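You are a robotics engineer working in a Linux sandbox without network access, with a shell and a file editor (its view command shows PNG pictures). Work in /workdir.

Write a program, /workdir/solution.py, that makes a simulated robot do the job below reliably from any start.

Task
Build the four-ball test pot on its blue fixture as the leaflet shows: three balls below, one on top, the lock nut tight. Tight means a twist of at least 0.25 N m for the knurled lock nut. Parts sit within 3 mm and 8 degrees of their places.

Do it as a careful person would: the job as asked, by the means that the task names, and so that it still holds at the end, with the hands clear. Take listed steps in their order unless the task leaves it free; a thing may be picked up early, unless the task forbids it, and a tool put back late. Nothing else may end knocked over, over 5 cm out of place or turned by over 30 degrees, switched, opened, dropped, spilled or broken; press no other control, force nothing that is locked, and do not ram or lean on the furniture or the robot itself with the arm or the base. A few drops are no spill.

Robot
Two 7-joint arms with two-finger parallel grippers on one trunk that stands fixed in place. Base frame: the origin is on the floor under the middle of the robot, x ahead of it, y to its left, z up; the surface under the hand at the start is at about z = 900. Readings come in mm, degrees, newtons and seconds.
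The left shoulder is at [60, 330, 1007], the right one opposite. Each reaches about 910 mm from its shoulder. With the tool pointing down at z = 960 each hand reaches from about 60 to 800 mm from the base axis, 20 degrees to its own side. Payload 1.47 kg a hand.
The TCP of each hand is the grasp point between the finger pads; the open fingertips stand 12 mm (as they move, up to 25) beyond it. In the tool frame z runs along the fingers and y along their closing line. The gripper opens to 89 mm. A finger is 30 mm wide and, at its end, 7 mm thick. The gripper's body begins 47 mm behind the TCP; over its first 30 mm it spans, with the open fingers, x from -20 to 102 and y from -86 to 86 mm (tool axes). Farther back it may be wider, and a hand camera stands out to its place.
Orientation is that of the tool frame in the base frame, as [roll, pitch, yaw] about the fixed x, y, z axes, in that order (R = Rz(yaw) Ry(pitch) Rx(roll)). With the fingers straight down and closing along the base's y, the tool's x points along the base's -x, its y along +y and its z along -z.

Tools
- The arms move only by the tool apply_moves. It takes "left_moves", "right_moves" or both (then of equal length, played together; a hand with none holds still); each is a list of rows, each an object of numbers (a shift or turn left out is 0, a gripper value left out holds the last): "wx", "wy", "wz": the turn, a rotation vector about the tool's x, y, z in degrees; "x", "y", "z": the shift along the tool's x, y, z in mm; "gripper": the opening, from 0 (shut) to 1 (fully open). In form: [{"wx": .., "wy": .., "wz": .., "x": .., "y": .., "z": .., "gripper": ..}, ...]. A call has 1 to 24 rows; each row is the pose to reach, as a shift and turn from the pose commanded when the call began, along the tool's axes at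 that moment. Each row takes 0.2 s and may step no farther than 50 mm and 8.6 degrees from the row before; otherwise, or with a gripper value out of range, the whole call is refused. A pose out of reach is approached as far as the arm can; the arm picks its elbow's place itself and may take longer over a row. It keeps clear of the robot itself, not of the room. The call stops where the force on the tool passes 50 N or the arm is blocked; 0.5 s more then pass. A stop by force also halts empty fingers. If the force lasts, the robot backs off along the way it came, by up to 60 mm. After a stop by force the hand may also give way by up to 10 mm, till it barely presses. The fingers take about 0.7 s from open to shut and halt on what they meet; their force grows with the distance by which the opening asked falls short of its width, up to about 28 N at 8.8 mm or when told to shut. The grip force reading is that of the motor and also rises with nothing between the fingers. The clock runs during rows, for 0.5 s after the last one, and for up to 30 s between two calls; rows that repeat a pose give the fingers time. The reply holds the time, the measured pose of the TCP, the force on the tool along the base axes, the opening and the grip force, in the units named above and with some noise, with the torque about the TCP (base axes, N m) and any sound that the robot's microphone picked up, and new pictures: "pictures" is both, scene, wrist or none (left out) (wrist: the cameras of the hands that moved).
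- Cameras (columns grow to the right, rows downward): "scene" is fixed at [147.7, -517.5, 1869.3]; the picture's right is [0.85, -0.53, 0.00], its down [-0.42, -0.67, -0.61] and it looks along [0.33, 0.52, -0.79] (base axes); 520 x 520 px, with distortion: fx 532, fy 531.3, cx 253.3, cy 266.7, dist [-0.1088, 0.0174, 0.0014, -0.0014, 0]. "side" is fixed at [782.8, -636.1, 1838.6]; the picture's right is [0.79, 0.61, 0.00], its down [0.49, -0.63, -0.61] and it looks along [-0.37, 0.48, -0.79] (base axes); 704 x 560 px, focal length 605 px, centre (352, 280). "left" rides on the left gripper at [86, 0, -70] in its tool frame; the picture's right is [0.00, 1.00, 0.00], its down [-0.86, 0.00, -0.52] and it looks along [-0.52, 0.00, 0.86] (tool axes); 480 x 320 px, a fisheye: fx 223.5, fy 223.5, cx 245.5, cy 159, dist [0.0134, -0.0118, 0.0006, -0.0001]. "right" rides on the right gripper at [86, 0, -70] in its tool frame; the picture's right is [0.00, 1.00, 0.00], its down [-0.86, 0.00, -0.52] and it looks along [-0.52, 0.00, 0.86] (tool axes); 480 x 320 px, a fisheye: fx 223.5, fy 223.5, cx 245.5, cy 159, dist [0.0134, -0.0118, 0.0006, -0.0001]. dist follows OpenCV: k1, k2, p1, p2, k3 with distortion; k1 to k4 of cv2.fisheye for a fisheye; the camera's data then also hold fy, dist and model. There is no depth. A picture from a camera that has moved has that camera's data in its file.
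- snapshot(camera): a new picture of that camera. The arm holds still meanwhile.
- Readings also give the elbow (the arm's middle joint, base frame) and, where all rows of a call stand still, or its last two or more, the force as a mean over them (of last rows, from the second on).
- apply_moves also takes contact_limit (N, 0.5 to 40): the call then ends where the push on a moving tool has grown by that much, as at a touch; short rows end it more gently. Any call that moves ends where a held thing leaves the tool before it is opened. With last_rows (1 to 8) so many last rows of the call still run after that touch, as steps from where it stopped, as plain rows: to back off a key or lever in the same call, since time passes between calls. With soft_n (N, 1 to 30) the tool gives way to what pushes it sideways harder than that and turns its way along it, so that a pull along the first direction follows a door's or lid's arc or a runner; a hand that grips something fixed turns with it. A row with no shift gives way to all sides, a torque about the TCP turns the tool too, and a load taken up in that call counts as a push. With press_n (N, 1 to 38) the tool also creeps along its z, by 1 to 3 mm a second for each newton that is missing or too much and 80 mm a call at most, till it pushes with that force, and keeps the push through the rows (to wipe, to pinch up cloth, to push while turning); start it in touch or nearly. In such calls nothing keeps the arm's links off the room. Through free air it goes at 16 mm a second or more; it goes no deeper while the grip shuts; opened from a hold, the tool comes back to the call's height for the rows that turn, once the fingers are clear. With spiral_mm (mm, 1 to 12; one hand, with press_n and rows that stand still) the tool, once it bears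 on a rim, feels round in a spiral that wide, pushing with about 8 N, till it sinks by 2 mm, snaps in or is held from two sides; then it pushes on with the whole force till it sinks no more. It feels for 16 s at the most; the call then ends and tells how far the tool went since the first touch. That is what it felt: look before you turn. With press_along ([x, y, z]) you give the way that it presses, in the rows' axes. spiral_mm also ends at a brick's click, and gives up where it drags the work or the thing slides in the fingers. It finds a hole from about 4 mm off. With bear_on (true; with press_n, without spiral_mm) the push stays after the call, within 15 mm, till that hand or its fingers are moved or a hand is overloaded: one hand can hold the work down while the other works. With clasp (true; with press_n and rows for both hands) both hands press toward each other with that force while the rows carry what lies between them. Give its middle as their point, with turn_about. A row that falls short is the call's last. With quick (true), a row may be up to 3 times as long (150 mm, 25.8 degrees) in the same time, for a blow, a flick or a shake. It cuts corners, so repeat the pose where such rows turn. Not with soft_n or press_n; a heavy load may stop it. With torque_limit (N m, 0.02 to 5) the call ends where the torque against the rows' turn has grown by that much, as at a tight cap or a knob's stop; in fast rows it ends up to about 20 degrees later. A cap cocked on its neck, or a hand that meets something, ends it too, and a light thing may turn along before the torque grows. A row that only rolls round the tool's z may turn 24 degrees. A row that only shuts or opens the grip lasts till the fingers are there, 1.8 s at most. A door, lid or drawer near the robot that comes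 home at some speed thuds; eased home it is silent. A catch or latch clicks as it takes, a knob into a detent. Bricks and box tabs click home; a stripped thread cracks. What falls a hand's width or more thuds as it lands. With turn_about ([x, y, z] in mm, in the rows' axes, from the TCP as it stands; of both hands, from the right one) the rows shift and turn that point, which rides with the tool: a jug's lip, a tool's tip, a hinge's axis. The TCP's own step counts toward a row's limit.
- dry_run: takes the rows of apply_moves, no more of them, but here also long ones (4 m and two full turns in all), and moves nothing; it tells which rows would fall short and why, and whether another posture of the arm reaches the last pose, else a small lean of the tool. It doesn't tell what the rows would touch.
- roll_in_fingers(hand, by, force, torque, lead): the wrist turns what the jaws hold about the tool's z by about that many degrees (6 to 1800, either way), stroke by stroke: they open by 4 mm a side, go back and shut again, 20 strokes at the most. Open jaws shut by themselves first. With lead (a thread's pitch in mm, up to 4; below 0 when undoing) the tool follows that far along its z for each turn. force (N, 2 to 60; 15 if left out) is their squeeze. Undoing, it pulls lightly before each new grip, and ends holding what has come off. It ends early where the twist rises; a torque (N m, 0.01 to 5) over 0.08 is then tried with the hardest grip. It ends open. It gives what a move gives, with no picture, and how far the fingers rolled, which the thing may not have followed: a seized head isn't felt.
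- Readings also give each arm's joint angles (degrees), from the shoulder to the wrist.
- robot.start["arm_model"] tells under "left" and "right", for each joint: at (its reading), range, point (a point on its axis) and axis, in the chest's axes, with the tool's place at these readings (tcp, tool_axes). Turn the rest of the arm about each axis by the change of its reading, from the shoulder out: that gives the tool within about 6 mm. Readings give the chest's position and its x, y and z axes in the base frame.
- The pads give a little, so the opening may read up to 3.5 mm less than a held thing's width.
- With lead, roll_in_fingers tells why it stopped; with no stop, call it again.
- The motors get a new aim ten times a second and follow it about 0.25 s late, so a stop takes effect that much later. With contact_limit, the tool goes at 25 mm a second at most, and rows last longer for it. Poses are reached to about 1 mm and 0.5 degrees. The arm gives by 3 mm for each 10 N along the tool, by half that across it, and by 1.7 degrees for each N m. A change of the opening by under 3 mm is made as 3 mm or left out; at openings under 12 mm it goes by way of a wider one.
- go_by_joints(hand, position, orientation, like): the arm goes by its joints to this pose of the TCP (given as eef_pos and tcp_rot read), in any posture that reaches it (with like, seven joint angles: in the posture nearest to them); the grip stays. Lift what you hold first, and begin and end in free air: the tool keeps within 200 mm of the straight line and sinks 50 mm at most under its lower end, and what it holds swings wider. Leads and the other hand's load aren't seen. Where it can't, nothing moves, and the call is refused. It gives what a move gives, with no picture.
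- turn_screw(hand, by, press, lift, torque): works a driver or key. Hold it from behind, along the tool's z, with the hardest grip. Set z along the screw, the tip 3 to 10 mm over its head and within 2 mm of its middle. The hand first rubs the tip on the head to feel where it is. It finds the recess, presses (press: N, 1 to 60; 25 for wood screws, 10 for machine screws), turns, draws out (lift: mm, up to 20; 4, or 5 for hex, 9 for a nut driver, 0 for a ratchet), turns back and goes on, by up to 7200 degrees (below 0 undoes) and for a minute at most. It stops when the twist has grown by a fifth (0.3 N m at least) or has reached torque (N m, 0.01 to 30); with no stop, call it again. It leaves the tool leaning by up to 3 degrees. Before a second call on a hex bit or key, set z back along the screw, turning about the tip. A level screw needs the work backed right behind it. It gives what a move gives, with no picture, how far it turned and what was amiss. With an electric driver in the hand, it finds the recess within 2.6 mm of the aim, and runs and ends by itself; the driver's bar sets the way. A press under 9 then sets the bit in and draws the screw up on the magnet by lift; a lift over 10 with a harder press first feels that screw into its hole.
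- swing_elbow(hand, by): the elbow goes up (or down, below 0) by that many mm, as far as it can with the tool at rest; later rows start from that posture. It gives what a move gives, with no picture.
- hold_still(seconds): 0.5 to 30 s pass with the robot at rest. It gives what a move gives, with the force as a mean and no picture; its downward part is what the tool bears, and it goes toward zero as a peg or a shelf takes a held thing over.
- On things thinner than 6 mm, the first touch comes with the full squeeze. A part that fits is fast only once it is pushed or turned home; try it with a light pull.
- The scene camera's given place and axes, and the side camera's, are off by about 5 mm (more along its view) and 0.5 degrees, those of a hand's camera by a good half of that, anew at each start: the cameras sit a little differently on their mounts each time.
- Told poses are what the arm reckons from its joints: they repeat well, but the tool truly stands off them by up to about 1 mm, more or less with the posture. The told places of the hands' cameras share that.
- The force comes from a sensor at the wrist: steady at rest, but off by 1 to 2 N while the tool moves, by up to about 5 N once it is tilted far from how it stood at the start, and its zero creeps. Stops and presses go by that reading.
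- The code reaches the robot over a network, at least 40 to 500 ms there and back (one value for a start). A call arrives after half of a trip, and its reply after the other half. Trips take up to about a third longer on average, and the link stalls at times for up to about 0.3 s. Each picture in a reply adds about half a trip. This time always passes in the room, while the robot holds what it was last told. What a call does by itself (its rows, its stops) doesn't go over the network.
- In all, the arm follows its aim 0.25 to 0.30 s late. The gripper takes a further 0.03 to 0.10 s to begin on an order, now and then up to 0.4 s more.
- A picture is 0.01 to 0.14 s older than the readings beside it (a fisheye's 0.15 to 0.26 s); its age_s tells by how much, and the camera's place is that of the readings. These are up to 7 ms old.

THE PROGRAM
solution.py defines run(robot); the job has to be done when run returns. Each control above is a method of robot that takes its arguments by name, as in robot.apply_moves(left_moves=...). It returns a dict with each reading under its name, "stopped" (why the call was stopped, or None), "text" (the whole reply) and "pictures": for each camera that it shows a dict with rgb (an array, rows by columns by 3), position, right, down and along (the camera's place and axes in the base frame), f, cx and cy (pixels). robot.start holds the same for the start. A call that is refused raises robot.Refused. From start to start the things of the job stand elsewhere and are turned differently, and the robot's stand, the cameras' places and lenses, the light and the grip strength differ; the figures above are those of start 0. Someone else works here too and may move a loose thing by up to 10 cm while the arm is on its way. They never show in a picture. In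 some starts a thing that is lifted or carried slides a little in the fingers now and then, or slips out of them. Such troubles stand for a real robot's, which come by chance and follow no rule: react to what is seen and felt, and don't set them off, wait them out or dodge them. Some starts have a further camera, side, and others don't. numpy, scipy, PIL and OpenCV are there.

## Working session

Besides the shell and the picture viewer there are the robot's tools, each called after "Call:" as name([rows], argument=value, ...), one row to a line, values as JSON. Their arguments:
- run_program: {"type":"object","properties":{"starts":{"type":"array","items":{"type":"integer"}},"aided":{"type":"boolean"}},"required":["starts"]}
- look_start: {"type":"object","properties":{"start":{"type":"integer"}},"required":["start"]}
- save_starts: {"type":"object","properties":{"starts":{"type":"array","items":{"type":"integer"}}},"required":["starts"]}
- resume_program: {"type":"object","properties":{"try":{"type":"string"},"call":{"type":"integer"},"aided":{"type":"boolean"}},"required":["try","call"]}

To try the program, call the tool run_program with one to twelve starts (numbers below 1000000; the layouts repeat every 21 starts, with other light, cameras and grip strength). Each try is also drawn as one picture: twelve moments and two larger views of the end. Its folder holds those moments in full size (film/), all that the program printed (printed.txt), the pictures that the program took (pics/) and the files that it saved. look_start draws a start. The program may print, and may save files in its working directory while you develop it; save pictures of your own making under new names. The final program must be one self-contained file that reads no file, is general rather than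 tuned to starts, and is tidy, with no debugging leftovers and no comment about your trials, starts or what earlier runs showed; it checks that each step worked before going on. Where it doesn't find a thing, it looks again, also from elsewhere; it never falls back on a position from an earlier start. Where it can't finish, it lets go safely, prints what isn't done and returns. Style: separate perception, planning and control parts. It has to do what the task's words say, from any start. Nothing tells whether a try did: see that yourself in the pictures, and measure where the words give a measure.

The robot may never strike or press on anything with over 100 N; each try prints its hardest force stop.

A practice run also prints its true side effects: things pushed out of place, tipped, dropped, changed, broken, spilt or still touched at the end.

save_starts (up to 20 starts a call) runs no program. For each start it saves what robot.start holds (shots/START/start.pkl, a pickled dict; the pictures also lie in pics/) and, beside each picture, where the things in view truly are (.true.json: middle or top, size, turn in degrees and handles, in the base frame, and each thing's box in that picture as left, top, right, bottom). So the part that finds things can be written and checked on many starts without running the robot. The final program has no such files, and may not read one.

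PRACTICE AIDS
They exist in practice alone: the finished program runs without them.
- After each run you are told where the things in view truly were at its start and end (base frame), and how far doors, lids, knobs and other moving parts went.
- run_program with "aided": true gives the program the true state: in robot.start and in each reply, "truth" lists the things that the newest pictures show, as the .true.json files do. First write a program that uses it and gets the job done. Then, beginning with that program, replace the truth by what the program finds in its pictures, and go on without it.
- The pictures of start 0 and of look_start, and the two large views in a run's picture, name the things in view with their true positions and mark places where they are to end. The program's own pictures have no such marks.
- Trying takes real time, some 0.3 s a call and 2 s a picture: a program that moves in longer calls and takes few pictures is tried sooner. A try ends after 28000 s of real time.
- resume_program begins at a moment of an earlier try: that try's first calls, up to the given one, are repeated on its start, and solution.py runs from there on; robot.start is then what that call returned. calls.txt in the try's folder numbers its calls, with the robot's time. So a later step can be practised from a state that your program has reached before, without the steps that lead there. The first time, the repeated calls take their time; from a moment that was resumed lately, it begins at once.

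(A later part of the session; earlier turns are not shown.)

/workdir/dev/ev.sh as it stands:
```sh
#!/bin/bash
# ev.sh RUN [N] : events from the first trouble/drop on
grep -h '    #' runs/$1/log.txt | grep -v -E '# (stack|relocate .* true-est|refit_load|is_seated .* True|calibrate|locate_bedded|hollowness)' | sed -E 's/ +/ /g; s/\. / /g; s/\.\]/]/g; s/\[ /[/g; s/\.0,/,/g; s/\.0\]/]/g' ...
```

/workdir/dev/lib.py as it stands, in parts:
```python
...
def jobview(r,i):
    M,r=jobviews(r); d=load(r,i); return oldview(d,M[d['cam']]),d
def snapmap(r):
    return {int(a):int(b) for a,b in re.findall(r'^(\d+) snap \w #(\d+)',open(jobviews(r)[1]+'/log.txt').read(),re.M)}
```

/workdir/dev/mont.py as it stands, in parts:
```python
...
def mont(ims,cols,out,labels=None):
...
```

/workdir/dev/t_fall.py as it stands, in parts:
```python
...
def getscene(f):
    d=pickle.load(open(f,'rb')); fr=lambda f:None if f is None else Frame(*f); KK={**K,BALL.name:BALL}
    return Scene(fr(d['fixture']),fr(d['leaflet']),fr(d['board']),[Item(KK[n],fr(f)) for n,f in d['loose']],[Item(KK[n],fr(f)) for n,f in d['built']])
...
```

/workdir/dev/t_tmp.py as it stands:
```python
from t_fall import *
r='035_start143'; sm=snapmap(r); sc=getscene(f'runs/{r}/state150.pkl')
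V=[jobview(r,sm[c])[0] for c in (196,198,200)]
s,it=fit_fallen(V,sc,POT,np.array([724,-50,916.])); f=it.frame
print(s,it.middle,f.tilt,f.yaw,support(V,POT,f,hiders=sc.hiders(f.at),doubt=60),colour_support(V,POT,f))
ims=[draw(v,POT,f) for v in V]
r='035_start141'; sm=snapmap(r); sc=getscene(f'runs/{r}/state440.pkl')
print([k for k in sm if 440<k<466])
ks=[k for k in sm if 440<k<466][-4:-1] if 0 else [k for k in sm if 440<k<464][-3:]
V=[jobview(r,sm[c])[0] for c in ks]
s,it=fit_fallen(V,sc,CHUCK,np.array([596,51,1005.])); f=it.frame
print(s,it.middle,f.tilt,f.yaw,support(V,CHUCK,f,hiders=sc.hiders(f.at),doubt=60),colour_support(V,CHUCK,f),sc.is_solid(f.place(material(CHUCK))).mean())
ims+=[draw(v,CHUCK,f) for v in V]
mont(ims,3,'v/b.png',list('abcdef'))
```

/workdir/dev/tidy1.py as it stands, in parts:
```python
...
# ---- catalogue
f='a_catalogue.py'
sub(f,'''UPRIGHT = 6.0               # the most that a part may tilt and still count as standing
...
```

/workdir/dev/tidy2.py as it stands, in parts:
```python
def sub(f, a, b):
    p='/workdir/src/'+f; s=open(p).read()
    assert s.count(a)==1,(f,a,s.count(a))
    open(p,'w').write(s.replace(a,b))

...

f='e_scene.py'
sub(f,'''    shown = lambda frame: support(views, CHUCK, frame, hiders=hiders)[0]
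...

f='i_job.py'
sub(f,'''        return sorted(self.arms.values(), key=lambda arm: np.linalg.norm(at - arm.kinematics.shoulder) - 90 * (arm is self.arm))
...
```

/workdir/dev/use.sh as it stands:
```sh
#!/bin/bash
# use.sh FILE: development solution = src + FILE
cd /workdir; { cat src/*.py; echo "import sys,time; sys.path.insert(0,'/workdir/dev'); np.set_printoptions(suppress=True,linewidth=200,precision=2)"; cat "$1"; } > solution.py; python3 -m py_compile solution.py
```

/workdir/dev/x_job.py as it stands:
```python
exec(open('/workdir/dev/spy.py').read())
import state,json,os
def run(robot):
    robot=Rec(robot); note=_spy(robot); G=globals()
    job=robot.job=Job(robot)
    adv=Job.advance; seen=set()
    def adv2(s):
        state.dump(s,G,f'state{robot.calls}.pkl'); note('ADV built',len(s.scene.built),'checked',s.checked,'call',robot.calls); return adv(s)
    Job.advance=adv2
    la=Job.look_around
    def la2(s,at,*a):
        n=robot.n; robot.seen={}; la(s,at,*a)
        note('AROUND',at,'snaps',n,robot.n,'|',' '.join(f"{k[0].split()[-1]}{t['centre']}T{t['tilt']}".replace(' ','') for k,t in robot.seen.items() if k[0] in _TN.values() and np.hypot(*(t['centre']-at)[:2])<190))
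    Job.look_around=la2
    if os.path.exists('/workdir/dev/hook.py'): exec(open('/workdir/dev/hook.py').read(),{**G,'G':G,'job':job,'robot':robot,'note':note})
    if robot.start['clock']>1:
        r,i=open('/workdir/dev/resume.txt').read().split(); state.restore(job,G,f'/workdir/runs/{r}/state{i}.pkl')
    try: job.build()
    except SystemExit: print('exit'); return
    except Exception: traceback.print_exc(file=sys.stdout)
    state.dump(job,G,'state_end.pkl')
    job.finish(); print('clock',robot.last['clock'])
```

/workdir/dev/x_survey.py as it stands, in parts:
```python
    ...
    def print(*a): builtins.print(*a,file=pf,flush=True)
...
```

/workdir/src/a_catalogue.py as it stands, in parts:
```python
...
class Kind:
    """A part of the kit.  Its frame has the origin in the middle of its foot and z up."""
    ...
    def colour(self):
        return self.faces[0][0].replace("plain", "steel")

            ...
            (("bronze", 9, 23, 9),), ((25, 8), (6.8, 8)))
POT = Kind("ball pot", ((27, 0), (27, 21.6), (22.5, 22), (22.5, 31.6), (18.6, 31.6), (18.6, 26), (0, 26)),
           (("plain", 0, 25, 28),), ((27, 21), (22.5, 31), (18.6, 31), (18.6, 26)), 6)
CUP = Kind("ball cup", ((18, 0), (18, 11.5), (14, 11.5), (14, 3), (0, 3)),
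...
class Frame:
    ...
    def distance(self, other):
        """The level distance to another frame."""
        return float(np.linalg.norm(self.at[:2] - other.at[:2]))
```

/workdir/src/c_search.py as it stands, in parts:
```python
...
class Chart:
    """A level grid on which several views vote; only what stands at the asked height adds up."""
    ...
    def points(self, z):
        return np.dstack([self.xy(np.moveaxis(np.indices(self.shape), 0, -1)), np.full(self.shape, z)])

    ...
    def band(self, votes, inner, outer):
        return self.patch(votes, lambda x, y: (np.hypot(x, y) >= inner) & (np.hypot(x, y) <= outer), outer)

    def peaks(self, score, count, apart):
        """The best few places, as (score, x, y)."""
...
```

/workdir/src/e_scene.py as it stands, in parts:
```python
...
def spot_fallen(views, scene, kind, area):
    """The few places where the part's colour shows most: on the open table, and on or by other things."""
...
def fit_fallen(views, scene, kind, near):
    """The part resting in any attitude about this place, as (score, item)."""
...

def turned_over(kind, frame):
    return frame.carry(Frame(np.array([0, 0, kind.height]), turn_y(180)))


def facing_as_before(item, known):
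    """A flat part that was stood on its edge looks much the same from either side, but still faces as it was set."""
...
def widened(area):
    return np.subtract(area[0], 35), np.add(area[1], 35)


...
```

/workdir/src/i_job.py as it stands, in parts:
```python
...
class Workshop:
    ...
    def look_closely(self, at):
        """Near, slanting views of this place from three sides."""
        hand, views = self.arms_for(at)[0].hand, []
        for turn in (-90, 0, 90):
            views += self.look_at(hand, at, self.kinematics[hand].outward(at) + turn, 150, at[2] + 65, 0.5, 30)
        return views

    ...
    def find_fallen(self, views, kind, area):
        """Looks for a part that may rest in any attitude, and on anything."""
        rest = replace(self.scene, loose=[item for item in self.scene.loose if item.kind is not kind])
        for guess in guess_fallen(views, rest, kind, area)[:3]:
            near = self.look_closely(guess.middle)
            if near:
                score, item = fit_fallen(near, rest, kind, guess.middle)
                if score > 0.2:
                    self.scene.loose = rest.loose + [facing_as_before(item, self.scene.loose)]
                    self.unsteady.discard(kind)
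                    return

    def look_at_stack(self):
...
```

```bash
cd /workdir; cat > dev/tidy3.py <<'E'
def sub(f, a, b):
    p='/workdir/src/'+f; s=open(p).read()
    assert s.count(a)==1,(f,a,s.count(a))
    open(p,'w').write(s.replace(a,b))
sub('a_catalogue.py','''POT = Kind("ball pot", ((27, 0), (27, 21.6), (22.5, 22), (22.5, 31.6), (18.6, 31.6), (18.6, 26), (0, 26)),
''','''POT = Kind("ball pot", ((27, 0), (27, 21.6), (22.5, 22), (22.5, 31.6), (18.6, 31.6), (18.6, 26), (0, 26),
                        (0, 7), (6.7, 7), (6.7, 0)),
''')
sub('e_scene.py','''def turned_over(kind, frame):
''','''def confirm_fallen(views, scene, guess):
    """The part as close views show it about the guess, or None; less evidence will do where they agree with it."""
    score, item = fit_fallen(views, scene, guess.kind, guess.middle)
    agrees = np.linalg.norm(item.middle - guess.middle) < 4 and item.frame.axes[:, 2] @ guess.frame.axes[:, 2] > 0.975
    return item if score > (0.13 if agrees else 0.2) else None


def turned_over(kind, frame):
''')
sub('i_job.py','''            near = self.look_closely(guess.middle)
            if near:
                score, item = fit_fallen(near, rest, kind, guess.middle)
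                if score > 0.2:
                    self.scene.loose = rest.loose + [facing_as_before(item, self.scene.loose)]
                    self.unsteady.discard(kind)
                    return
''','''            near = self.look_closely(guess.middle)
            item = confirm_fallen(near, rest, guess) if near else None
            if item:
                self.scene.loose = rest.loose + [facing_as_before(item, self.scene.loose)]
                self.unsteady.discard(kind)
                return
''')
E
python3 dev/tidy3.py; python3 dev/t_tmp.py; cat > dev/t_tmp2.py <<'E'
from t_fall import *
# the first look round after the drop: why is the pot not among the spots?
r='035_start143'; sm=snapmap(r); sc=getscene(f'runs/{r}/state118.pkl')
V=[jobview(r,sm[c])[0] for c in (122,124,126,128,130)]
at=np.array([617.6,-41.2]); area=widened((at-150,at+150))
print(spot_fallen(V,sc,POT,area))
for z in (910,924,932):
    ch=Chart(V,*area,4.0); pts=ch.points(z); room=sc.distance(pts); v=ch.band(ch.colour('steel',z)*(room>2),0,29); i=np.round((np.array([724,-51])-ch.low)/4).astype(int)
    print(z,v[i[0],i[1]],room[i[0],i[1]],ch.peaks(v,6,20))
ims=[zoom(v.rgb.astype(np.uint8),1.) for v in V]+[zoom((np.dstack([v.colour('steel')]*3)*255).astype(np.uint8),1.) for v in V[4:]]
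mont(ims,3,'v/b.png',list('abcdef'))
E
python3 dev/t_tmp2.py
```

```text
0.17338210111587368 [724.32 -51.68 914.22] 178.77071298180994 -7.995693302502504 [0.31] 0.3182722240575627
[443, 445, 447, 449, 451, 453, 455, 457, 459, 461, 463, 465]
0.18227050029663228 [589.05  65.52 993.33] 91.39900377960777 98.65318505974945 [0.19] 0.9420191906421839 0.0
[array([ 456.6, -198.2,  924. ]), array([ 452.6, -178.2,  924. ]), array([484.6, -38.2, 924. ]), array([504.6, -34.2, 924. ]), array([464.6, -34.2, 924. ])]
910 0.37310284 80.12516015445333 [(0.4570126235485077, np.float64(728.6), np.float64(-58.19999999999999)), (0.4158781170845032, np.float64(476.6), np.float64(-38.19999999999999)), (0.40655311942100525, np.float64(660.6), np.float64(-170.2)), (0.388267457485199, np.float64(748.6), np.float64(-62.19999999999999)), (0.3845961391925812, np.float64(448.6), np.float64(-198.2)), (0.3204983174800873, np.float64(744.6), np.float64(-42.19999999999999))]
924 0.3754929 87.12516015445333 [(0.7741672992706299, np.float64(484.6), np.float64(-38.19999999999999)), (0.5616013407707214, np.float64(456.6), np.float64(-198.2)), (0.5207903385162354, np.float64(504.6), np.float64(-34.19999999999999)), (0.4983495771884918, np.float64(464.6), np.float64(-34.19999999999999)), (0.4929507076740265, np.float64(480.6), np.float64(-18.19999999999999)), (0.4917681813240051, np.float64(488.6), np.float64(-58.19999999999999))]
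932 0.3670066 91.12516015445333 [(0.7037569880485535, np.float64(492.6), np.float64(-38.19999999999999)), (0.5765629410743713, np.float64(456.6), np.float64(-198.2)), (0.5348689556121826, np.float64(452.6), np.float64(-178.2)), (0.5069853663444519, np.float64(472.6), np.float64(-34.19999999999999)), (0.4824444353580475, np.float64(488.6), np.float64(-18.19999999999999)), (0.46067726612091064, np.float64(488.6), np.float64(-58.19999999999999))]
```

View /workdir/v/b.png

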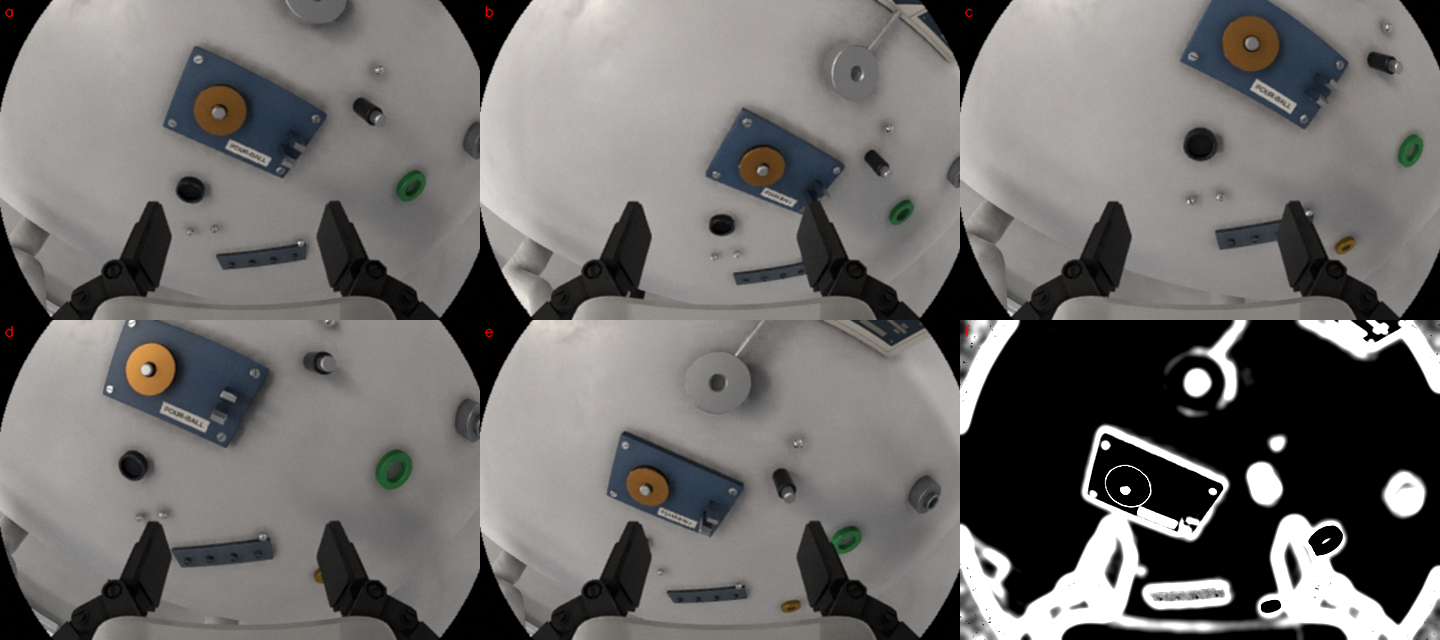

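```bash
cd /workdir; rm -f dev/hook.py; dev/use.sh dev/x_job.py; echo 035_start143 150 > dev/resume.txt; sed -n 148,153p runs/035_start143/calls.txt | cut -c1-150
```

```text
148 286.7 s snapshot
149 294.2 s go_by_joints
150 294.5 s snapshot
151 296.8 s go_by_joints
152 299.4 s go_by_joints
153 300.8 s apply_moves
```

Call:
resume_program(try="035_start143", call=150, aided=true)

```text
start 143: the program ran to its end; ended at 1286 s after 405 calls; force stops 0; side effects: none; picture: runs/036_start143/film.png
truly, at the start (base frame, mm): bronze thrust disc middle [583.0, -229.0, 904.0], turned 27.0 degrees; steel ball pot middle [686.0, -32.0, 916.0], turned 118.0 degrees; black ball cup middle [475.0, -39.0, 906.0], turned -168.0 degrees; steel test ball middle [422.0, -94.0, 906.0], turned 176.0 degrees; steel test ball middle [398.0, -64.0, 906.0], turned -47.0 degrees; steel test ball middle [707.0, -154.0, 906.0], turned 2.0 degrees; steel test ball middle [450.0, -227.0, 906.0], turned -16.0 degrees; brass clamp ring middle [411.0, -381.0, 905.0], turned -131.0 degrees; black ball chuck middle [663.0, -163.0, 923.0], turned 137.0 degrees; green splash collar middle [619.0, -327.0, 906.0], turned -91.0 degrees; knurled lock nut middle [756.0, -401.0, 918.0], turned -84.0 degrees; ball board middle [385.0, -195.0, 908.0], turned -52.0 degrees
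truly, at the end (base frame, mm): bronze thrust disc middle [590.0, -30.0, 916.0], turned 15.0 degrees; steel ball pot middle [590.0, -62.0, 937.0], turned -89.0 degrees; black ball cup middle [590.0, -30.0, 953.0], turned 176.0 degrees; steel test ball middle [585.0, -36.0, 957.0], turned 151.0 degrees; steel test ball middle [586.0, -23.0, 957.0], turned -44.0 degrees; steel test ball middle [596.0, -30.0, 957.0], turned 6.0 degrees; steel test ball middle [589.0, -30.0, 967.0], turned -20.0 degrees; brass clamp ring middle [589.0, -30.0, 960.0], turned -99.0 degrees; black ball chuck middle [592.0, -29.0, 992.0], turned 152.0 degrees; green splash collar middle [590.0, -30.0, 976.0], turned -62.0 degrees; knurled lock nut middle [590.0, -30.0, 962.0], turned -53.0 degrees; pressure gauge middle [495.0, 530.0, 930.0], turned -90.0 degrees; peg board middle [495.0, 600.0, 911.0], turned -90.0 degrees; ball board middle [385.0, -195.0, 908.0], turned -52.0 degrees; steel vessel head middle [610.0, 590.0, 925.0], turned -96.0 degrees
Trouble: the ball pot was not found.
Trouble: the ball pot has slipped from the fingers.
The test pot is built and its lock nut is tight.
clock 1285.4
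```

```bash
cd /workdir; W=200 dev/ev.sh 036_start143 90 | grep -v "locate_parts" | sed -E 's/true .*\] ?(\[[^]]*\]T[0-9]+)$/true \1/'
```

```text
@1/1 c0
 # fit_fallen ball pot near [977 -199 910] s0.15 mid [976.37 -195.86 926.68] T97 true [757, -56, 916]T180
 # fit_fallen ball pot near [997 -195 910] s0.13 mid [1000.11 -199.34 929.54] T82 true [757, -56, 916]T180
 # fit_fallen ball pot near [753 -387 944] s0.20 mid [755.53 -383.58 951.8 ] T180 true [757, -56, 916]T180
 # fit_fallen ball pot near [481 -35 924] s0.13 mid [491.03 -38.88 927.8 ] T0 true [757, -56, 916]T180
 # fit_fallen ball pot near [809 5 964] s0.18 mid [808.9 -7.82 967.92] T111 true [757, -56, 916]T180
 # fit_fallen ball pot near [756 -384 952] s0.12 mid [755.04 -399.44 941.8 ] T0 true [757, -56, 916]T180
 # fit_fallen ball pot near [809 -8 968] s0.16 mid [809.04 -21.93 958.39] T80 true [757, -56, 916]T180
 # fit_fallen ball pot near [976 -196 927] s0.02 mid [973.7 -180.85 1048.45] T91 true [757, -56, 916]T180
 # TROUBLE the ball pot was not found
@1/1 c50
 # fit_fallen ball pot near [729 -55 910] s0.28 mid [723.98 -52.13 915.8 ] T180 true [757, -56, 916]T180
 # fit_fallen ball pot near [185 105 924] s0.28 mid [167.85 106.32 930.93] T45 true [757, -56, 916]T180
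 # fit_fallen ball pot near [477 -43 924] s0.12 mid [474.75 -45.38 921.51] T152 true [757, -56, 916]T180
 # fit_fallen ball pot near [997 149 984] s0.16 mid [991.53 162.44 1024.7 ] T50 true [757, -56, 916]T180
 # fit_fallen ball pot near [825 -59 964] s0.21 mid [808.51 -56.43 950.7 ] T74 true [757, -56, 916]T180
 # fit_fallen ball pot near [168 106 931] s0.06 mid [154.09 110.91 925.31] T95 true [757, -56, 916]T180
 # fit_fallen ball pot near [724 -52 916] s0.20 mid [725.04 -52.03 915.8 ] T180 true [757, -56, 916]T180
@1/1 c95
 # plan_any_grasp ball pot T180 right az0 lean50->-40.0 gap70 cost108
 # plan_any_grasp ball pot T90 right az-48 lean-40->50.0 gap70 cost29
@1/1 c108
 # fit_fallen ball pot near [596 63 924] s0.19 mid [604.01 53.78 926.7 ] T96 true [602, 97, 919]T90
 # fit_fallen ball pot near [600 83 910] s0.15 mid [598.15 67.6 928.36] T91 true [602, 97, 919]T90
 # fit_fallen ball pot near [484 -29 924] s0.15 mid [495.38 -24.56 927.8 ] T0 true [602, 97, 919]T90
 # fit_fallen ball pot near [464 -33 924] s0.11 mid [476.83 -30.82 926.4 ] T31 true [602, 97, 919]T90
 # fit_fallen ball pot near [480 -49 924] s0.14 mid [483.6 -35.27 929.65] T97 true [602, 97, 919]T90
 # fit_fallen ball pot near [604 54 927] s0.19 mid [598.21 65.98 925.7 ] T92 true [602, 97, 919]T90
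 # fit_fallen ball pot near [598 68 928] s0.19 mid [598.51 65.56 927.19] T92 true [602, 97, 919]T90
 # AROUND [529.46 111.77 991.49] snaps 44 55 | disc[590,-30,916]T0 pot[602,97,919]T90 cup[475,-39,906]T0
@1/1 c144
 # plan_any_grasp ball pot T92 left az-7 lean50->-40.0 gap70 cost27
 # TROUBLE the ball pot has slipped from the fingers [582.9 60.8 974.6]
@1/1 c151
 # fit_fallen ball pot near [586 56 924] s0.24 mid [585.51 66.83 925.43] T116 true [597, 96, 918]T115
 # fit_fallen ball pot near [590 80 910] s0.19 mid [586.22 65.99 926.19] T116 true [597, 96, 918]T115
 # fit_fallen ball pot near [486 -36 924] s0.13 mid [480.77 -36.05 924.42] T23 true [597, 96, 918]T115
 # fit_fallen ball pot near [762 148 944] s0.27 mid [770.26 136.08 959.35] T107 true [597, 96, 918]T115
 # fit_fallen ball pot near [466 -32 924] s0.12 mid [477.67 -33.91 929.15] T31 true [597, 96, 918]T115
 # fit_fallen ball pot near [770 136 959] s0.10 mid [779.46 130.77 967.41] T86 true [597, 96, 918]T115
 # fit_fallen ball pot near [586 67 925] s0.18 mid [585.77 66.97 926.04] T116 true [597, 96, 918]T115
 # AROUND [582.9 60.8 974.6] snaps 56 67 | disc[590,-30,916]T0 pot[597,96,918]T115 cup[475,-39,906]T0
@1/1 c175
 # plan_any_grasp ball pot T116 left az-15 lean0->-25.0 gap70 cost97
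 # plan_any_grasp ball pot T91 right az-27 lean50->-40.0 gap70 cost29
@1/1 c185
 # fit_fallen ball pot near [521 96 910] s0.19 mid [520.91 99.28 926.1 ] T90 true [535, 128, 919]T90
 # fit_fallen ball pot near [529 116 910] s0.19 mid [521.01 99.42 925.99] T90 true [535, 128, 919]T90
 # fit_fallen ball pot near [485 -32 924] s0.14 mid [481.59 -33.35 922.9 ] T41 true [535, 128, 919]T90
 # fit_fallen ball pot near [465 -36 924] s0.12 mid [477.01 -31.74 923.55] T24 true [535, 128, 919]T90
 # fit_fallen ball pot near [481 -52 924] s0.11 mid [484.2 -37.09 930.56] T71 true [535, 128, 919]T90
 # fit_fallen ball pot near [521 99 926] s0.19 mid [521.18 99.46 926.71] T91 true [535, 128, 919]T90
 # AROUND [534.13 92.93 930.12] snaps 68 76 | disc[590,-30,916]T0 pot[535,128,919]T90 cup[475,-39,906]T0
@1/1 c203
 # plan_any_grasp ball pot T91 right az-25 lean50->-40.0 gap70 cost29
@6/5 c290
 # trio_error 10
 # trio_error 11
 # trio_error 2
@11/10 c396
 # holds_chuck True s0.43 T6.8 dz-0.7 col0.74 n3 true-est [2.82 0.62 0.03] tilt 5
```

```bash
cd /workdir; cat src/*.py > solution.py; python3 -m py_compile solution.py; cp solution.py final_candidate_v3.py; awk 'length>120' solution.py; grep -n -i "open(\|pickle\|truth\|import " solution.py
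```

```text
7:from copy import copy
8:from dataclasses import dataclass, field, replace
9:from functools import lru_cache
10:from itertools import compress, product
12:import cv2
13:import numpy as np
14:from scipy import ndimage
15:from scipy.optimize import least_squares
16:from scipy.spatial.transform import Rotation
```

Call:
run_program(starts=[300,301,302,303,304,305,306])

```text
start 300: the program ran to its end; ended at 600 s after 328 calls; force stops 0; side effects: none; picture: runs/037_start300/film.png
truly, at the start (base frame, mm): bronze thrust disc middle [421.0, -9.0, 904.0], turned -139.0 degrees; steel ball pot middle [552.0, 271.0, 916.0], turned -161.0 degrees; black ball cup middle [475.0, 189.0, 906.0], turned 13.0 degrees; steel test ball middle [556.0, -284.0, 906.0], turned 27.0 degrees; steel test ball middle [489.0, -84.0, 906.0], turned -165.0 degrees; steel test ball middle [588.0, -262.0, 906.0], turned 113.0 degrees; steel test ball middle [638.0, -129.0, 917.0], turned -173.0 degrees; brass clamp ring middle [635.0, -109.0, 905.0], turned -52.0 degrees; black ball chuck middle [595.0, 159.0, 923.0], turned -122.0 degrees; green splash collar middle [754.0, -181.0, 906.0], turned 49.0 degrees; knurled lock nut middle [703.0, 48.0, 918.0], turned 90.0 degrees; ball board middle [527.0, -116.0, 908.0], turned -76.0 degrees
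truly, at the end (base frame, mm): bronze thrust disc middle [590.0, 70.0, 916.0], turned -144.0 degrees; steel ball pot middle [590.0, 38.0, 937.0], turned -90.0 degrees; black ball cup middle [590.0, 71.0, 953.0], turned 44.0 degrees; steel test ball middle [598.0, 70.0, 957.0], turned 121.0 degrees; steel test ball middle [590.0, 70.0, 967.0], turned -31.0 degrees; steel test ball middle [587.0, 64.0, 957.0], turned 180.0 degrees; steel test ball middle [587.0, 77.0, 957.0], turned -111.0 degrees; brass clamp ring middle [590.0, 70.0, 960.0], turned -60.0 degrees; black ball chuck middle [590.0, 70.0, 992.0], turned -102.0 degrees; green splash collar middle [590.0, 70.0, 976.0], turned 73.0 degrees; knurled lock nut middle [590.0, 71.0, 962.0], turned 88.0 degrees; pressure gauge middle [495.0, 630.0, 930.0], turned -90.0 degrees; peg board middle [495.0, 700.0, 911.0], turned -90.0 degrees
Trouble: the clamp ring is not where it was.
Trouble: the fingers met something on their way to the test ball.
Trouble: the fingers met something on their way to the test ball.
The test pot is built and its lock nut is tight.

start 301: the program ran to its end; ended at 710 s after 286 calls; force stops 0; side effects: none; picture: runs/037_start301/film.png
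truly, at the start (base frame, mm): bronze thrust disc middle [686.0, 245.0, 904.0], turned 65.0 degrees; steel ball pot middle [452.0, 327.0, 916.0], turned -130.0 degrees; black ball cup middle [332.0, 49.0, 906.0], turned 16.0 degrees; steel test ball middle [563.0, 129.0, 906.0], turned -64.0 degrees; steel test ball middle [584.0, -65.0, 906.0], turned -144.0 degrees; steel test ball middle [392.0, -52.0, 906.0], turned 50.0 degrees; steel test ball middle [611.0, -250.0, 906.0], turned -138.0 degrees; brass clamp ring middle [472.0, 13.0, 905.0], turned 73.0 degrees; black ball chuck middle [644.0, -161.0, 923.0], turned 172.0 degrees; green splash collar middle [818.0, -187.0, 906.0], turned -38.0 degrees; knurled lock nut middle [672.0, 129.0, 918.0], turned 174.0 degrees; ball board middle [490.0, -150.0, 908.0], turned -90.0 degrees
truly, at the end (base frame, mm): bronze thrust disc middle [590.0, 70.0, 916.0], turned 52.0 degrees; steel ball pot middle [590.0, 37.0, 937.0], turned -89.0 degrees; black ball cup middle [589.0, 70.0, 953.0], turned -14.0 degrees; steel test ball middle [589.0, 70.0, 967.0], turned -101.0 degrees; steel test ball middle [596.0, 70.0, 957.0], turned 148.0 degrees; steel test ball middle [586.0, 64.0, 957.0], turned -41.0 degrees; steel test ball middle [586.0, 76.0, 957.0], turned -143.0 degrees; brass clamp ring middle [589.0, 70.0, 960.0], turned 79.0 degrees; black ball chuck middle [590.0, 71.0, 992.0], turned -167.0 degrees; green splash collar middle [589.0, 70.0, 976.0], turned 0.0 degrees; knurled lock nut middle [590.0, 70.0, 962.0], turned 168.0 degrees; pressure gauge middle [495.0, 630.0, 930.0], turned -90.0 degrees; peg board middle [495.0, 700.0, 911.0], turned -90.0 degrees; ball board middle [490.0, -150.0, 908.0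], turned -90.0 degrees
Trouble: the splash collar is not where it was.
The test pot is built and its lock nut is tight.

start 302: the program ran to its end; ended at 730 s after 299 calls; force stops 0; side effects: none; picture: runs/037_start302/film.png
truly, at the start (base frame, mm): bronze thrust disc middle [264.0, 190.0, 904.0], turned 12.0 degrees; steel ball pot middle [571.0, 442.0, 916.0], turned 135.0 degrees; black ball cup middle [682.0, 176.0, 906.0], turned 15.0 degrees; steel test ball middle [528.0, 178.0, 906.0], turned -95.0 degrees; steel test ball middle [523.0, -8.0, 906.0], turned 32.0 degrees; steel test ball middle [573.0, -1.0, 906.0], turned 156.0 degrees; steel test ball middle [724.0, 43.0, 906.0], turned 20.0 degrees; brass clamp ring middle [621.0, -219.0, 905.0], turned -162.0 degrees; black ball chuck middle [393.0, -73.0, 923.0], turned -88.0 degrees; green splash collar middle [786.0, -85.0, 906.0], turned 74.0 degrees; knurled lock nut middle [652.0, -102.0, 918.0], turned -38.0 degrees; ball board middle [490.0, -100.0, 908.0], turned -90.0 degrees
truly, at the end (base frame, mm): bronze thrust disc middle [590.0, 120.0, 916.0], turned -16.0 degrees; steel ball pot middle [590.0, 88.0, 937.0], turned -90.0 degrees; black ball cup middle [589.0, 120.0, 953.0], turned -50.0 degrees; steel test ball middle [586.0, 127.0, 957.0], turned -144.0 degrees; steel test ball middle [585.0, 114.0, 957.0], turned 101.0 degrees; steel test ball middle [596.0, 120.0, 957.0], turned 142.0 degrees; steel test ball middle [589.0, 120.0, 967.0], turned 40.0 degrees; brass clamp ring middle [589.0, 120.0, 960.0], turned -140.0 degrees; black ball chuck middle [591.0, 120.0, 992.0], turned -57.0 degrees; green splash collar middle [590.0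, 120.0, 976.0], turned 100.0 degrees; knurled lock nut middle [589.0, 120.0, 962.0], turned -18.0 degrees; pressure gauge middle [495.0, 680.0, 930.0], turned -90.0 degrees; peg board middle [495.0, 750.0, 911.0], turned -90.0 degrees
Trouble: the lock nut has slipped from the fingers.
The test pot is built and its lock nut is tight.

start 303: the program ran to its end; ended at 796 s after 353 calls; force stops 0; side effects: none; picture: runs/037_start303/film.png
truly, at the start (base frame, mm): bronze thrust disc middle [689.0, 257.0, 904.0], turned -89.0 degrees; steel ball pot middle [662.0, 396.0, 916.0], turned -14.0 degrees; black ball cup middle [482.0, 247.0, 906.0], turned 147.0 degrees; steel test ball middle [393.0, 144.0, 906.0], turned 38.0 degrees; steel test ball middle [780.0, -19.0, 906.0], turned 143.0 degrees; steel test ball middle [542.0, 247.0, 906.0], turned 107.0 degrees; steel test ball middle [472.0, 186.0, 906.0], turned -32.0 degrees; brass clamp ring middle [561.0, -120.0, 905.0], turned 80.0 degrees; black ball chuck middle [500.0, 135.0, 923.0], turned -116.0 degrees; green splash collar middle [776.0, -149.0, 906.0], turned 10.0 degrees; knurled lock nut middle [613.0, -231.0, 918.0], turned 75.0 degrees
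truly, at the end (base frame, mm): bronze thrust disc middle [590.0, 170.0, 916.0], turned -70.0 degrees; steel ball pot middle [590.0, 137.0, 937.0], turned -89.0 degrees; black ball cup middle [589.0, 169.0, 953.0], turned 169.0 degrees; steel test ball middle [586.0, 176.0, 957.0], turned 77.0 degrees; steel test ball middle [589.0, 169.0, 968.0], turned 152.0 degrees; steel test ball middle [585.0, 164.0, 957.0], turned 124.0 degrees; steel test ball middle [596.0, 169.0, 957.0], turned -21.0 degrees; brass clamp ring middle [589.0, 169.0, 960.0], turned 99.0 degrees; black ball chuck middle [592.0, 169.0, 992.0], turned -108.0 degrees; green splash collar middle [590.0, 170.0, 976.0], turned 39.0 degrees; knurled lock nut middle [590.0, 170.0, 962.0], turned 117.0 degrees; pressure gauge middle [495.0, 730.0, 930.0], turned -90.0 degrees
Trouble: the ball pot has slipped from the fingers.
The test pot is built and its lock nut is tight.

start 304: the program ran to its end; ended at 592 s after 254 calls; force stops 0; side effects: none; picture: runs/037_start304/film.png
truly, at the start (base frame, mm): bronze thrust disc middle [541.0, 118.0, 904.0], turned -33.0 degrees; steel ball pot middle [593.0, 279.0, 916.0], turned 121.0 degrees; black ball cup middle [693.0, -6.0, 906.0], turned -169.0 degrees; steel test ball middle [601.0, -101.0, 906.0], turned -21.0 degrees; steel test ball middle [521.0, 142.0, 906.0], turned -28.0 degrees; steel test ball middle [660.0, -355.0, 906.0], turned 53.0 degrees; steel test ball middle [676.0, -293.0, 906.0], turned 137.0 degrees; brass clamp ring middle [668.0, 164.0, 905.0], turned -101.0 degrees; black ball chuck middle [746.0, -184.0, 923.0], turned 75.0 degrees; green splash collar middle [388.0, 62.0, 906.0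], turned 41.0 degrees; knurled lock nut middle [667.0, -149.0, 918.0], turned -5.0 degrees; ball board middle [490.0, -200.0, 908.0], turned -90.0 degrees
truly, at the end (base frame, mm): bronze thrust disc middle [590.0, 20.0, 916.0], turned -47.0 degrees; steel ball pot middle [590.0, -13.0, 937.0], turned -89.0 degrees; black ball cup middle [589.0, 20.0, 953.0], turned 160.0 degrees; steel test ball middle [589.0, 20.0, 967.0], turned -81.0 degrees; steel test ball middle [586.0, 26.0, 957.0], turned -88.0 degrees; steel test ball middle [585.0, 14.0, 957.0], turned 97.0 degrees; steel test ball middle [596.0, 19.0, 957.0], turned 122.0 degrees; brass clamp ring middle [589.0, 20.0, 960.0], turned -121.0 degrees; black ball chuck middle [590.0, 19.0, 992.0], turned 96.0 degrees; green splash collar middle [590.0, 20.0, 976.0], turned 50.0 degrees; knurled lock nut middle [589.0, 20.0, 962.0], turned 10.0 degrees; pressure gauge middle [495.0, 580.0, 930.0], turned -90.0 degrees; peg board middle [495.0, 650.0, 911.0], turned -90.0 degrees; ball board middle [490.0, -200.0, 908.0], turned -90.0 degrees; steel vessel head middle [610.0, 640.0, 925.0], turned -96.0 degrees
The test pot is built and its lock nut is tight.

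start 305: the program ran to its end; ended at 711 s after 331 calls; force stops 0; side effects: none; picture: runs/037_start305/film.png
truly, at the start (base frame, mm): bronze thrust disc middle [665.0, 4.0, 904.0], turned 20.0 degrees; steel ball pot middle [619.0, 484.0, 916.0], turned 40.0 degrees; black ball cup middle [629.0, 268.0, 906.0], turned -35.0 degrees; steel test ball middle [476.0, -183.0, 906.0], turned 162.0 degrees; steel test ball middle [671.0, -134.0, 906.0], turned 12.0 degrees; steel test ball middle [547.0, 237.0, 906.0], turned -121.0 degrees; steel test ball middle [560.0, -30.0, 906.0], turned -139.0 degrees; brass clamp ring middle [434.0, 246.0, 905.0], turned 172.0 degrees; black ball chuck middle [491.0, 85.0, 923.0], turned -172.0 degrees; green splash collar middle [766.0, 0.0, 906.0], turned -11.0 degrees; knurled lock nut middle [846.0, -17.0, 918.0], turned 89.0 degrees; ball board middle [490.0, -50.0, 908.0], turned -90.0 degrees
truly, at the end (base frame, mm): bronze thrust disc middle [590.0, 170.0, 916.0], turned 31.0 degrees; steel ball pot middle [591.0, 137.0, 937.0], turned -90.0 degrees; black ball cup middle [590.0, 170.0, 953.0], turned -47.0 degrees; steel test ball middle [587.0, 163.0, 957.0], turned -167.0 degrees; steel test ball middle [590.0, 170.0, 967.0], turned 36.0 degrees; steel test ball middle [598.0, 170.0, 957.0], turned -70.0 degrees; steel test ball middle [587.0, 176.0, 957.0], turned -128.0 degrees; brass clamp ring middle [590.0, 170.0, 960.0], turned 161.0 degrees; black ball chuck middle [590.0, 169.0, 992.0], turned -160.0 degrees; green splash collar middle [590.0, 170.0, 976.0], turned 18.0 degrees; knurled lock nut middle [590.0, 170.0, 962.0], turned 100.0 degrees; pressure gauge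 middle [495.0, 730.0, 930.0], turned -90.0 degrees
Trouble: the ball pot has slipped from the fingers.
Trouble: the clamp ring has slipped from the fingers.
The test pot is built and its lock nut is tight.

start 306: the program ran to its end; ended at 565 s after 257 calls; force stops 0; side effects: none; picture: runs/037_start306/film.png
truly, at the start (base frame, mm): bronze thrust disc middle [494.0, 33.0, 904.0], turned 160.0 degrees; steel ball pot middle [547.0, 264.0, 916.0], turned 48.0 degrees; black ball cup middle [646.0, 356.0, 906.0], turned 1.0 degrees; steel test ball middle [430.0, -141.0, 906.0], turned -174.0 degrees; steel test ball middle [396.0, 87.0, 906.0], turned 163.0 degrees; steel test ball middle [554.0, -167.0, 906.0], turned 175.0 degrees; steel test ball middle [614.0, -216.0, 906.0], turned 162.0 degrees; brass clamp ring middle [553.0, -243.0, 905.0], turned 49.0 degrees; black ball chuck middle [703.0, 76.0, 923.0], turned 129.0 degrees; green splash collar middle [582.0, -63.0, 906.0], turned -25.0 degrees; knurled lock nut middle [728.0, -80.0, 918.0], turned -164.0 degrees; ball board middle [490.0, -100.0, 908.0], turned -90.0 degrees
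truly, at the end (base frame, mm): bronze thrust disc middle [590.0, 120.0, 916.0], turned 173.0 degrees; steel ball pot middle [590.0, 87.0, 937.0], turned -89.0 degrees; black ball cup middle [590.0, 120.0, 953.0], turned 19.0 degrees; steel test ball middle [585.0, 114.0, 957.0], turned -126.0 degrees; steel test ball middle [590.0, 119.0, 968.0], turned -173.0 degrees; brass clamp ring middle [590.0, 120.0, 960.0], turned 70.0 degrees; black ball chuck middle [590.0, 122.0, 992.0], turned 129.0 degrees; green splash collar middle [589.0, 120.0, 976.0], turned -10.0 degrees; knurled lock nut middle [590.0, 120.0, 962.0], turned -164.0 degrees; pressure gauge middle [495.0, 680.0, 930.0], turned -90.0 degrees; peg board middle [495.0, 750.0, 911.0], turned -90.0 degrees
The test pot is built and its lock nut is tight.
```

View /workdir/runs/037_start305/film.png

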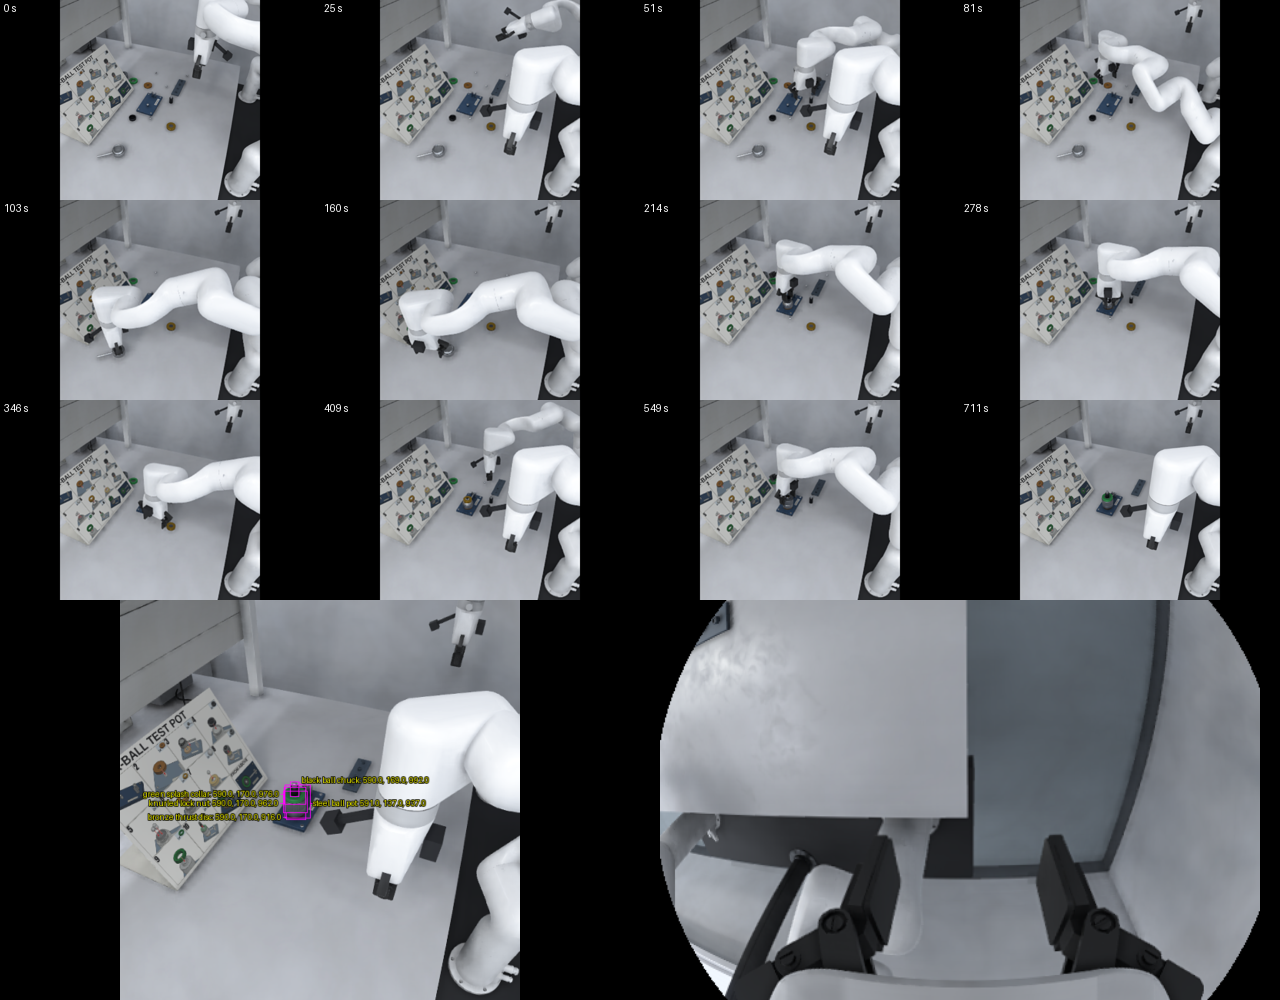

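```bash
cd /workdir; grep -c . runs/037_start305/calls.txt; for r in runs/0[23]*_start*; do n=${r##*start}; s=$(grep -h "slipped" $r/printed.txt 2>/dev/null | sed 's/Trouble: the //; s/ has slipped from the fingers.//' | tr '\n' ','); [ -n "$s" ] && echo "$r layout $((n%21)): $s"; done; ls runs | grep -c "^0[23]"
```

```text
331
runs/020_start45 layout 3: test ball,
runs/021_start51 layout 9: trouble the clamp ring has slipped from the fingers,
runs/021_start52 layout 10: trouble the ball pot has slipped from the fingers,trouble the lock nut has slipped from the fingers,
runs/022_start73 layout 10: ball chuck,ball chuck,
runs/022_start74 layout 11: ball pot,
runs/022_start75 layout 12: ball cup,
runs/022_start76 layout 13: thrust disc,lock nut,
runs/022_start78 layout 15: clamp ring,
runs/026_start105 layout 0: ball chuck,
runs/027_start203 layout 14: clamp ring,lock nut,
runs/033_start121 layout 16: ball chuck,
runs/036_start143 layout 17: ball pot,
runs/037_start302 layout 8: lock nut,
runs/037_start303 layout 9: ball pot,
runs/037_start305 layout 11: ball pot,clamp ring,
75
```

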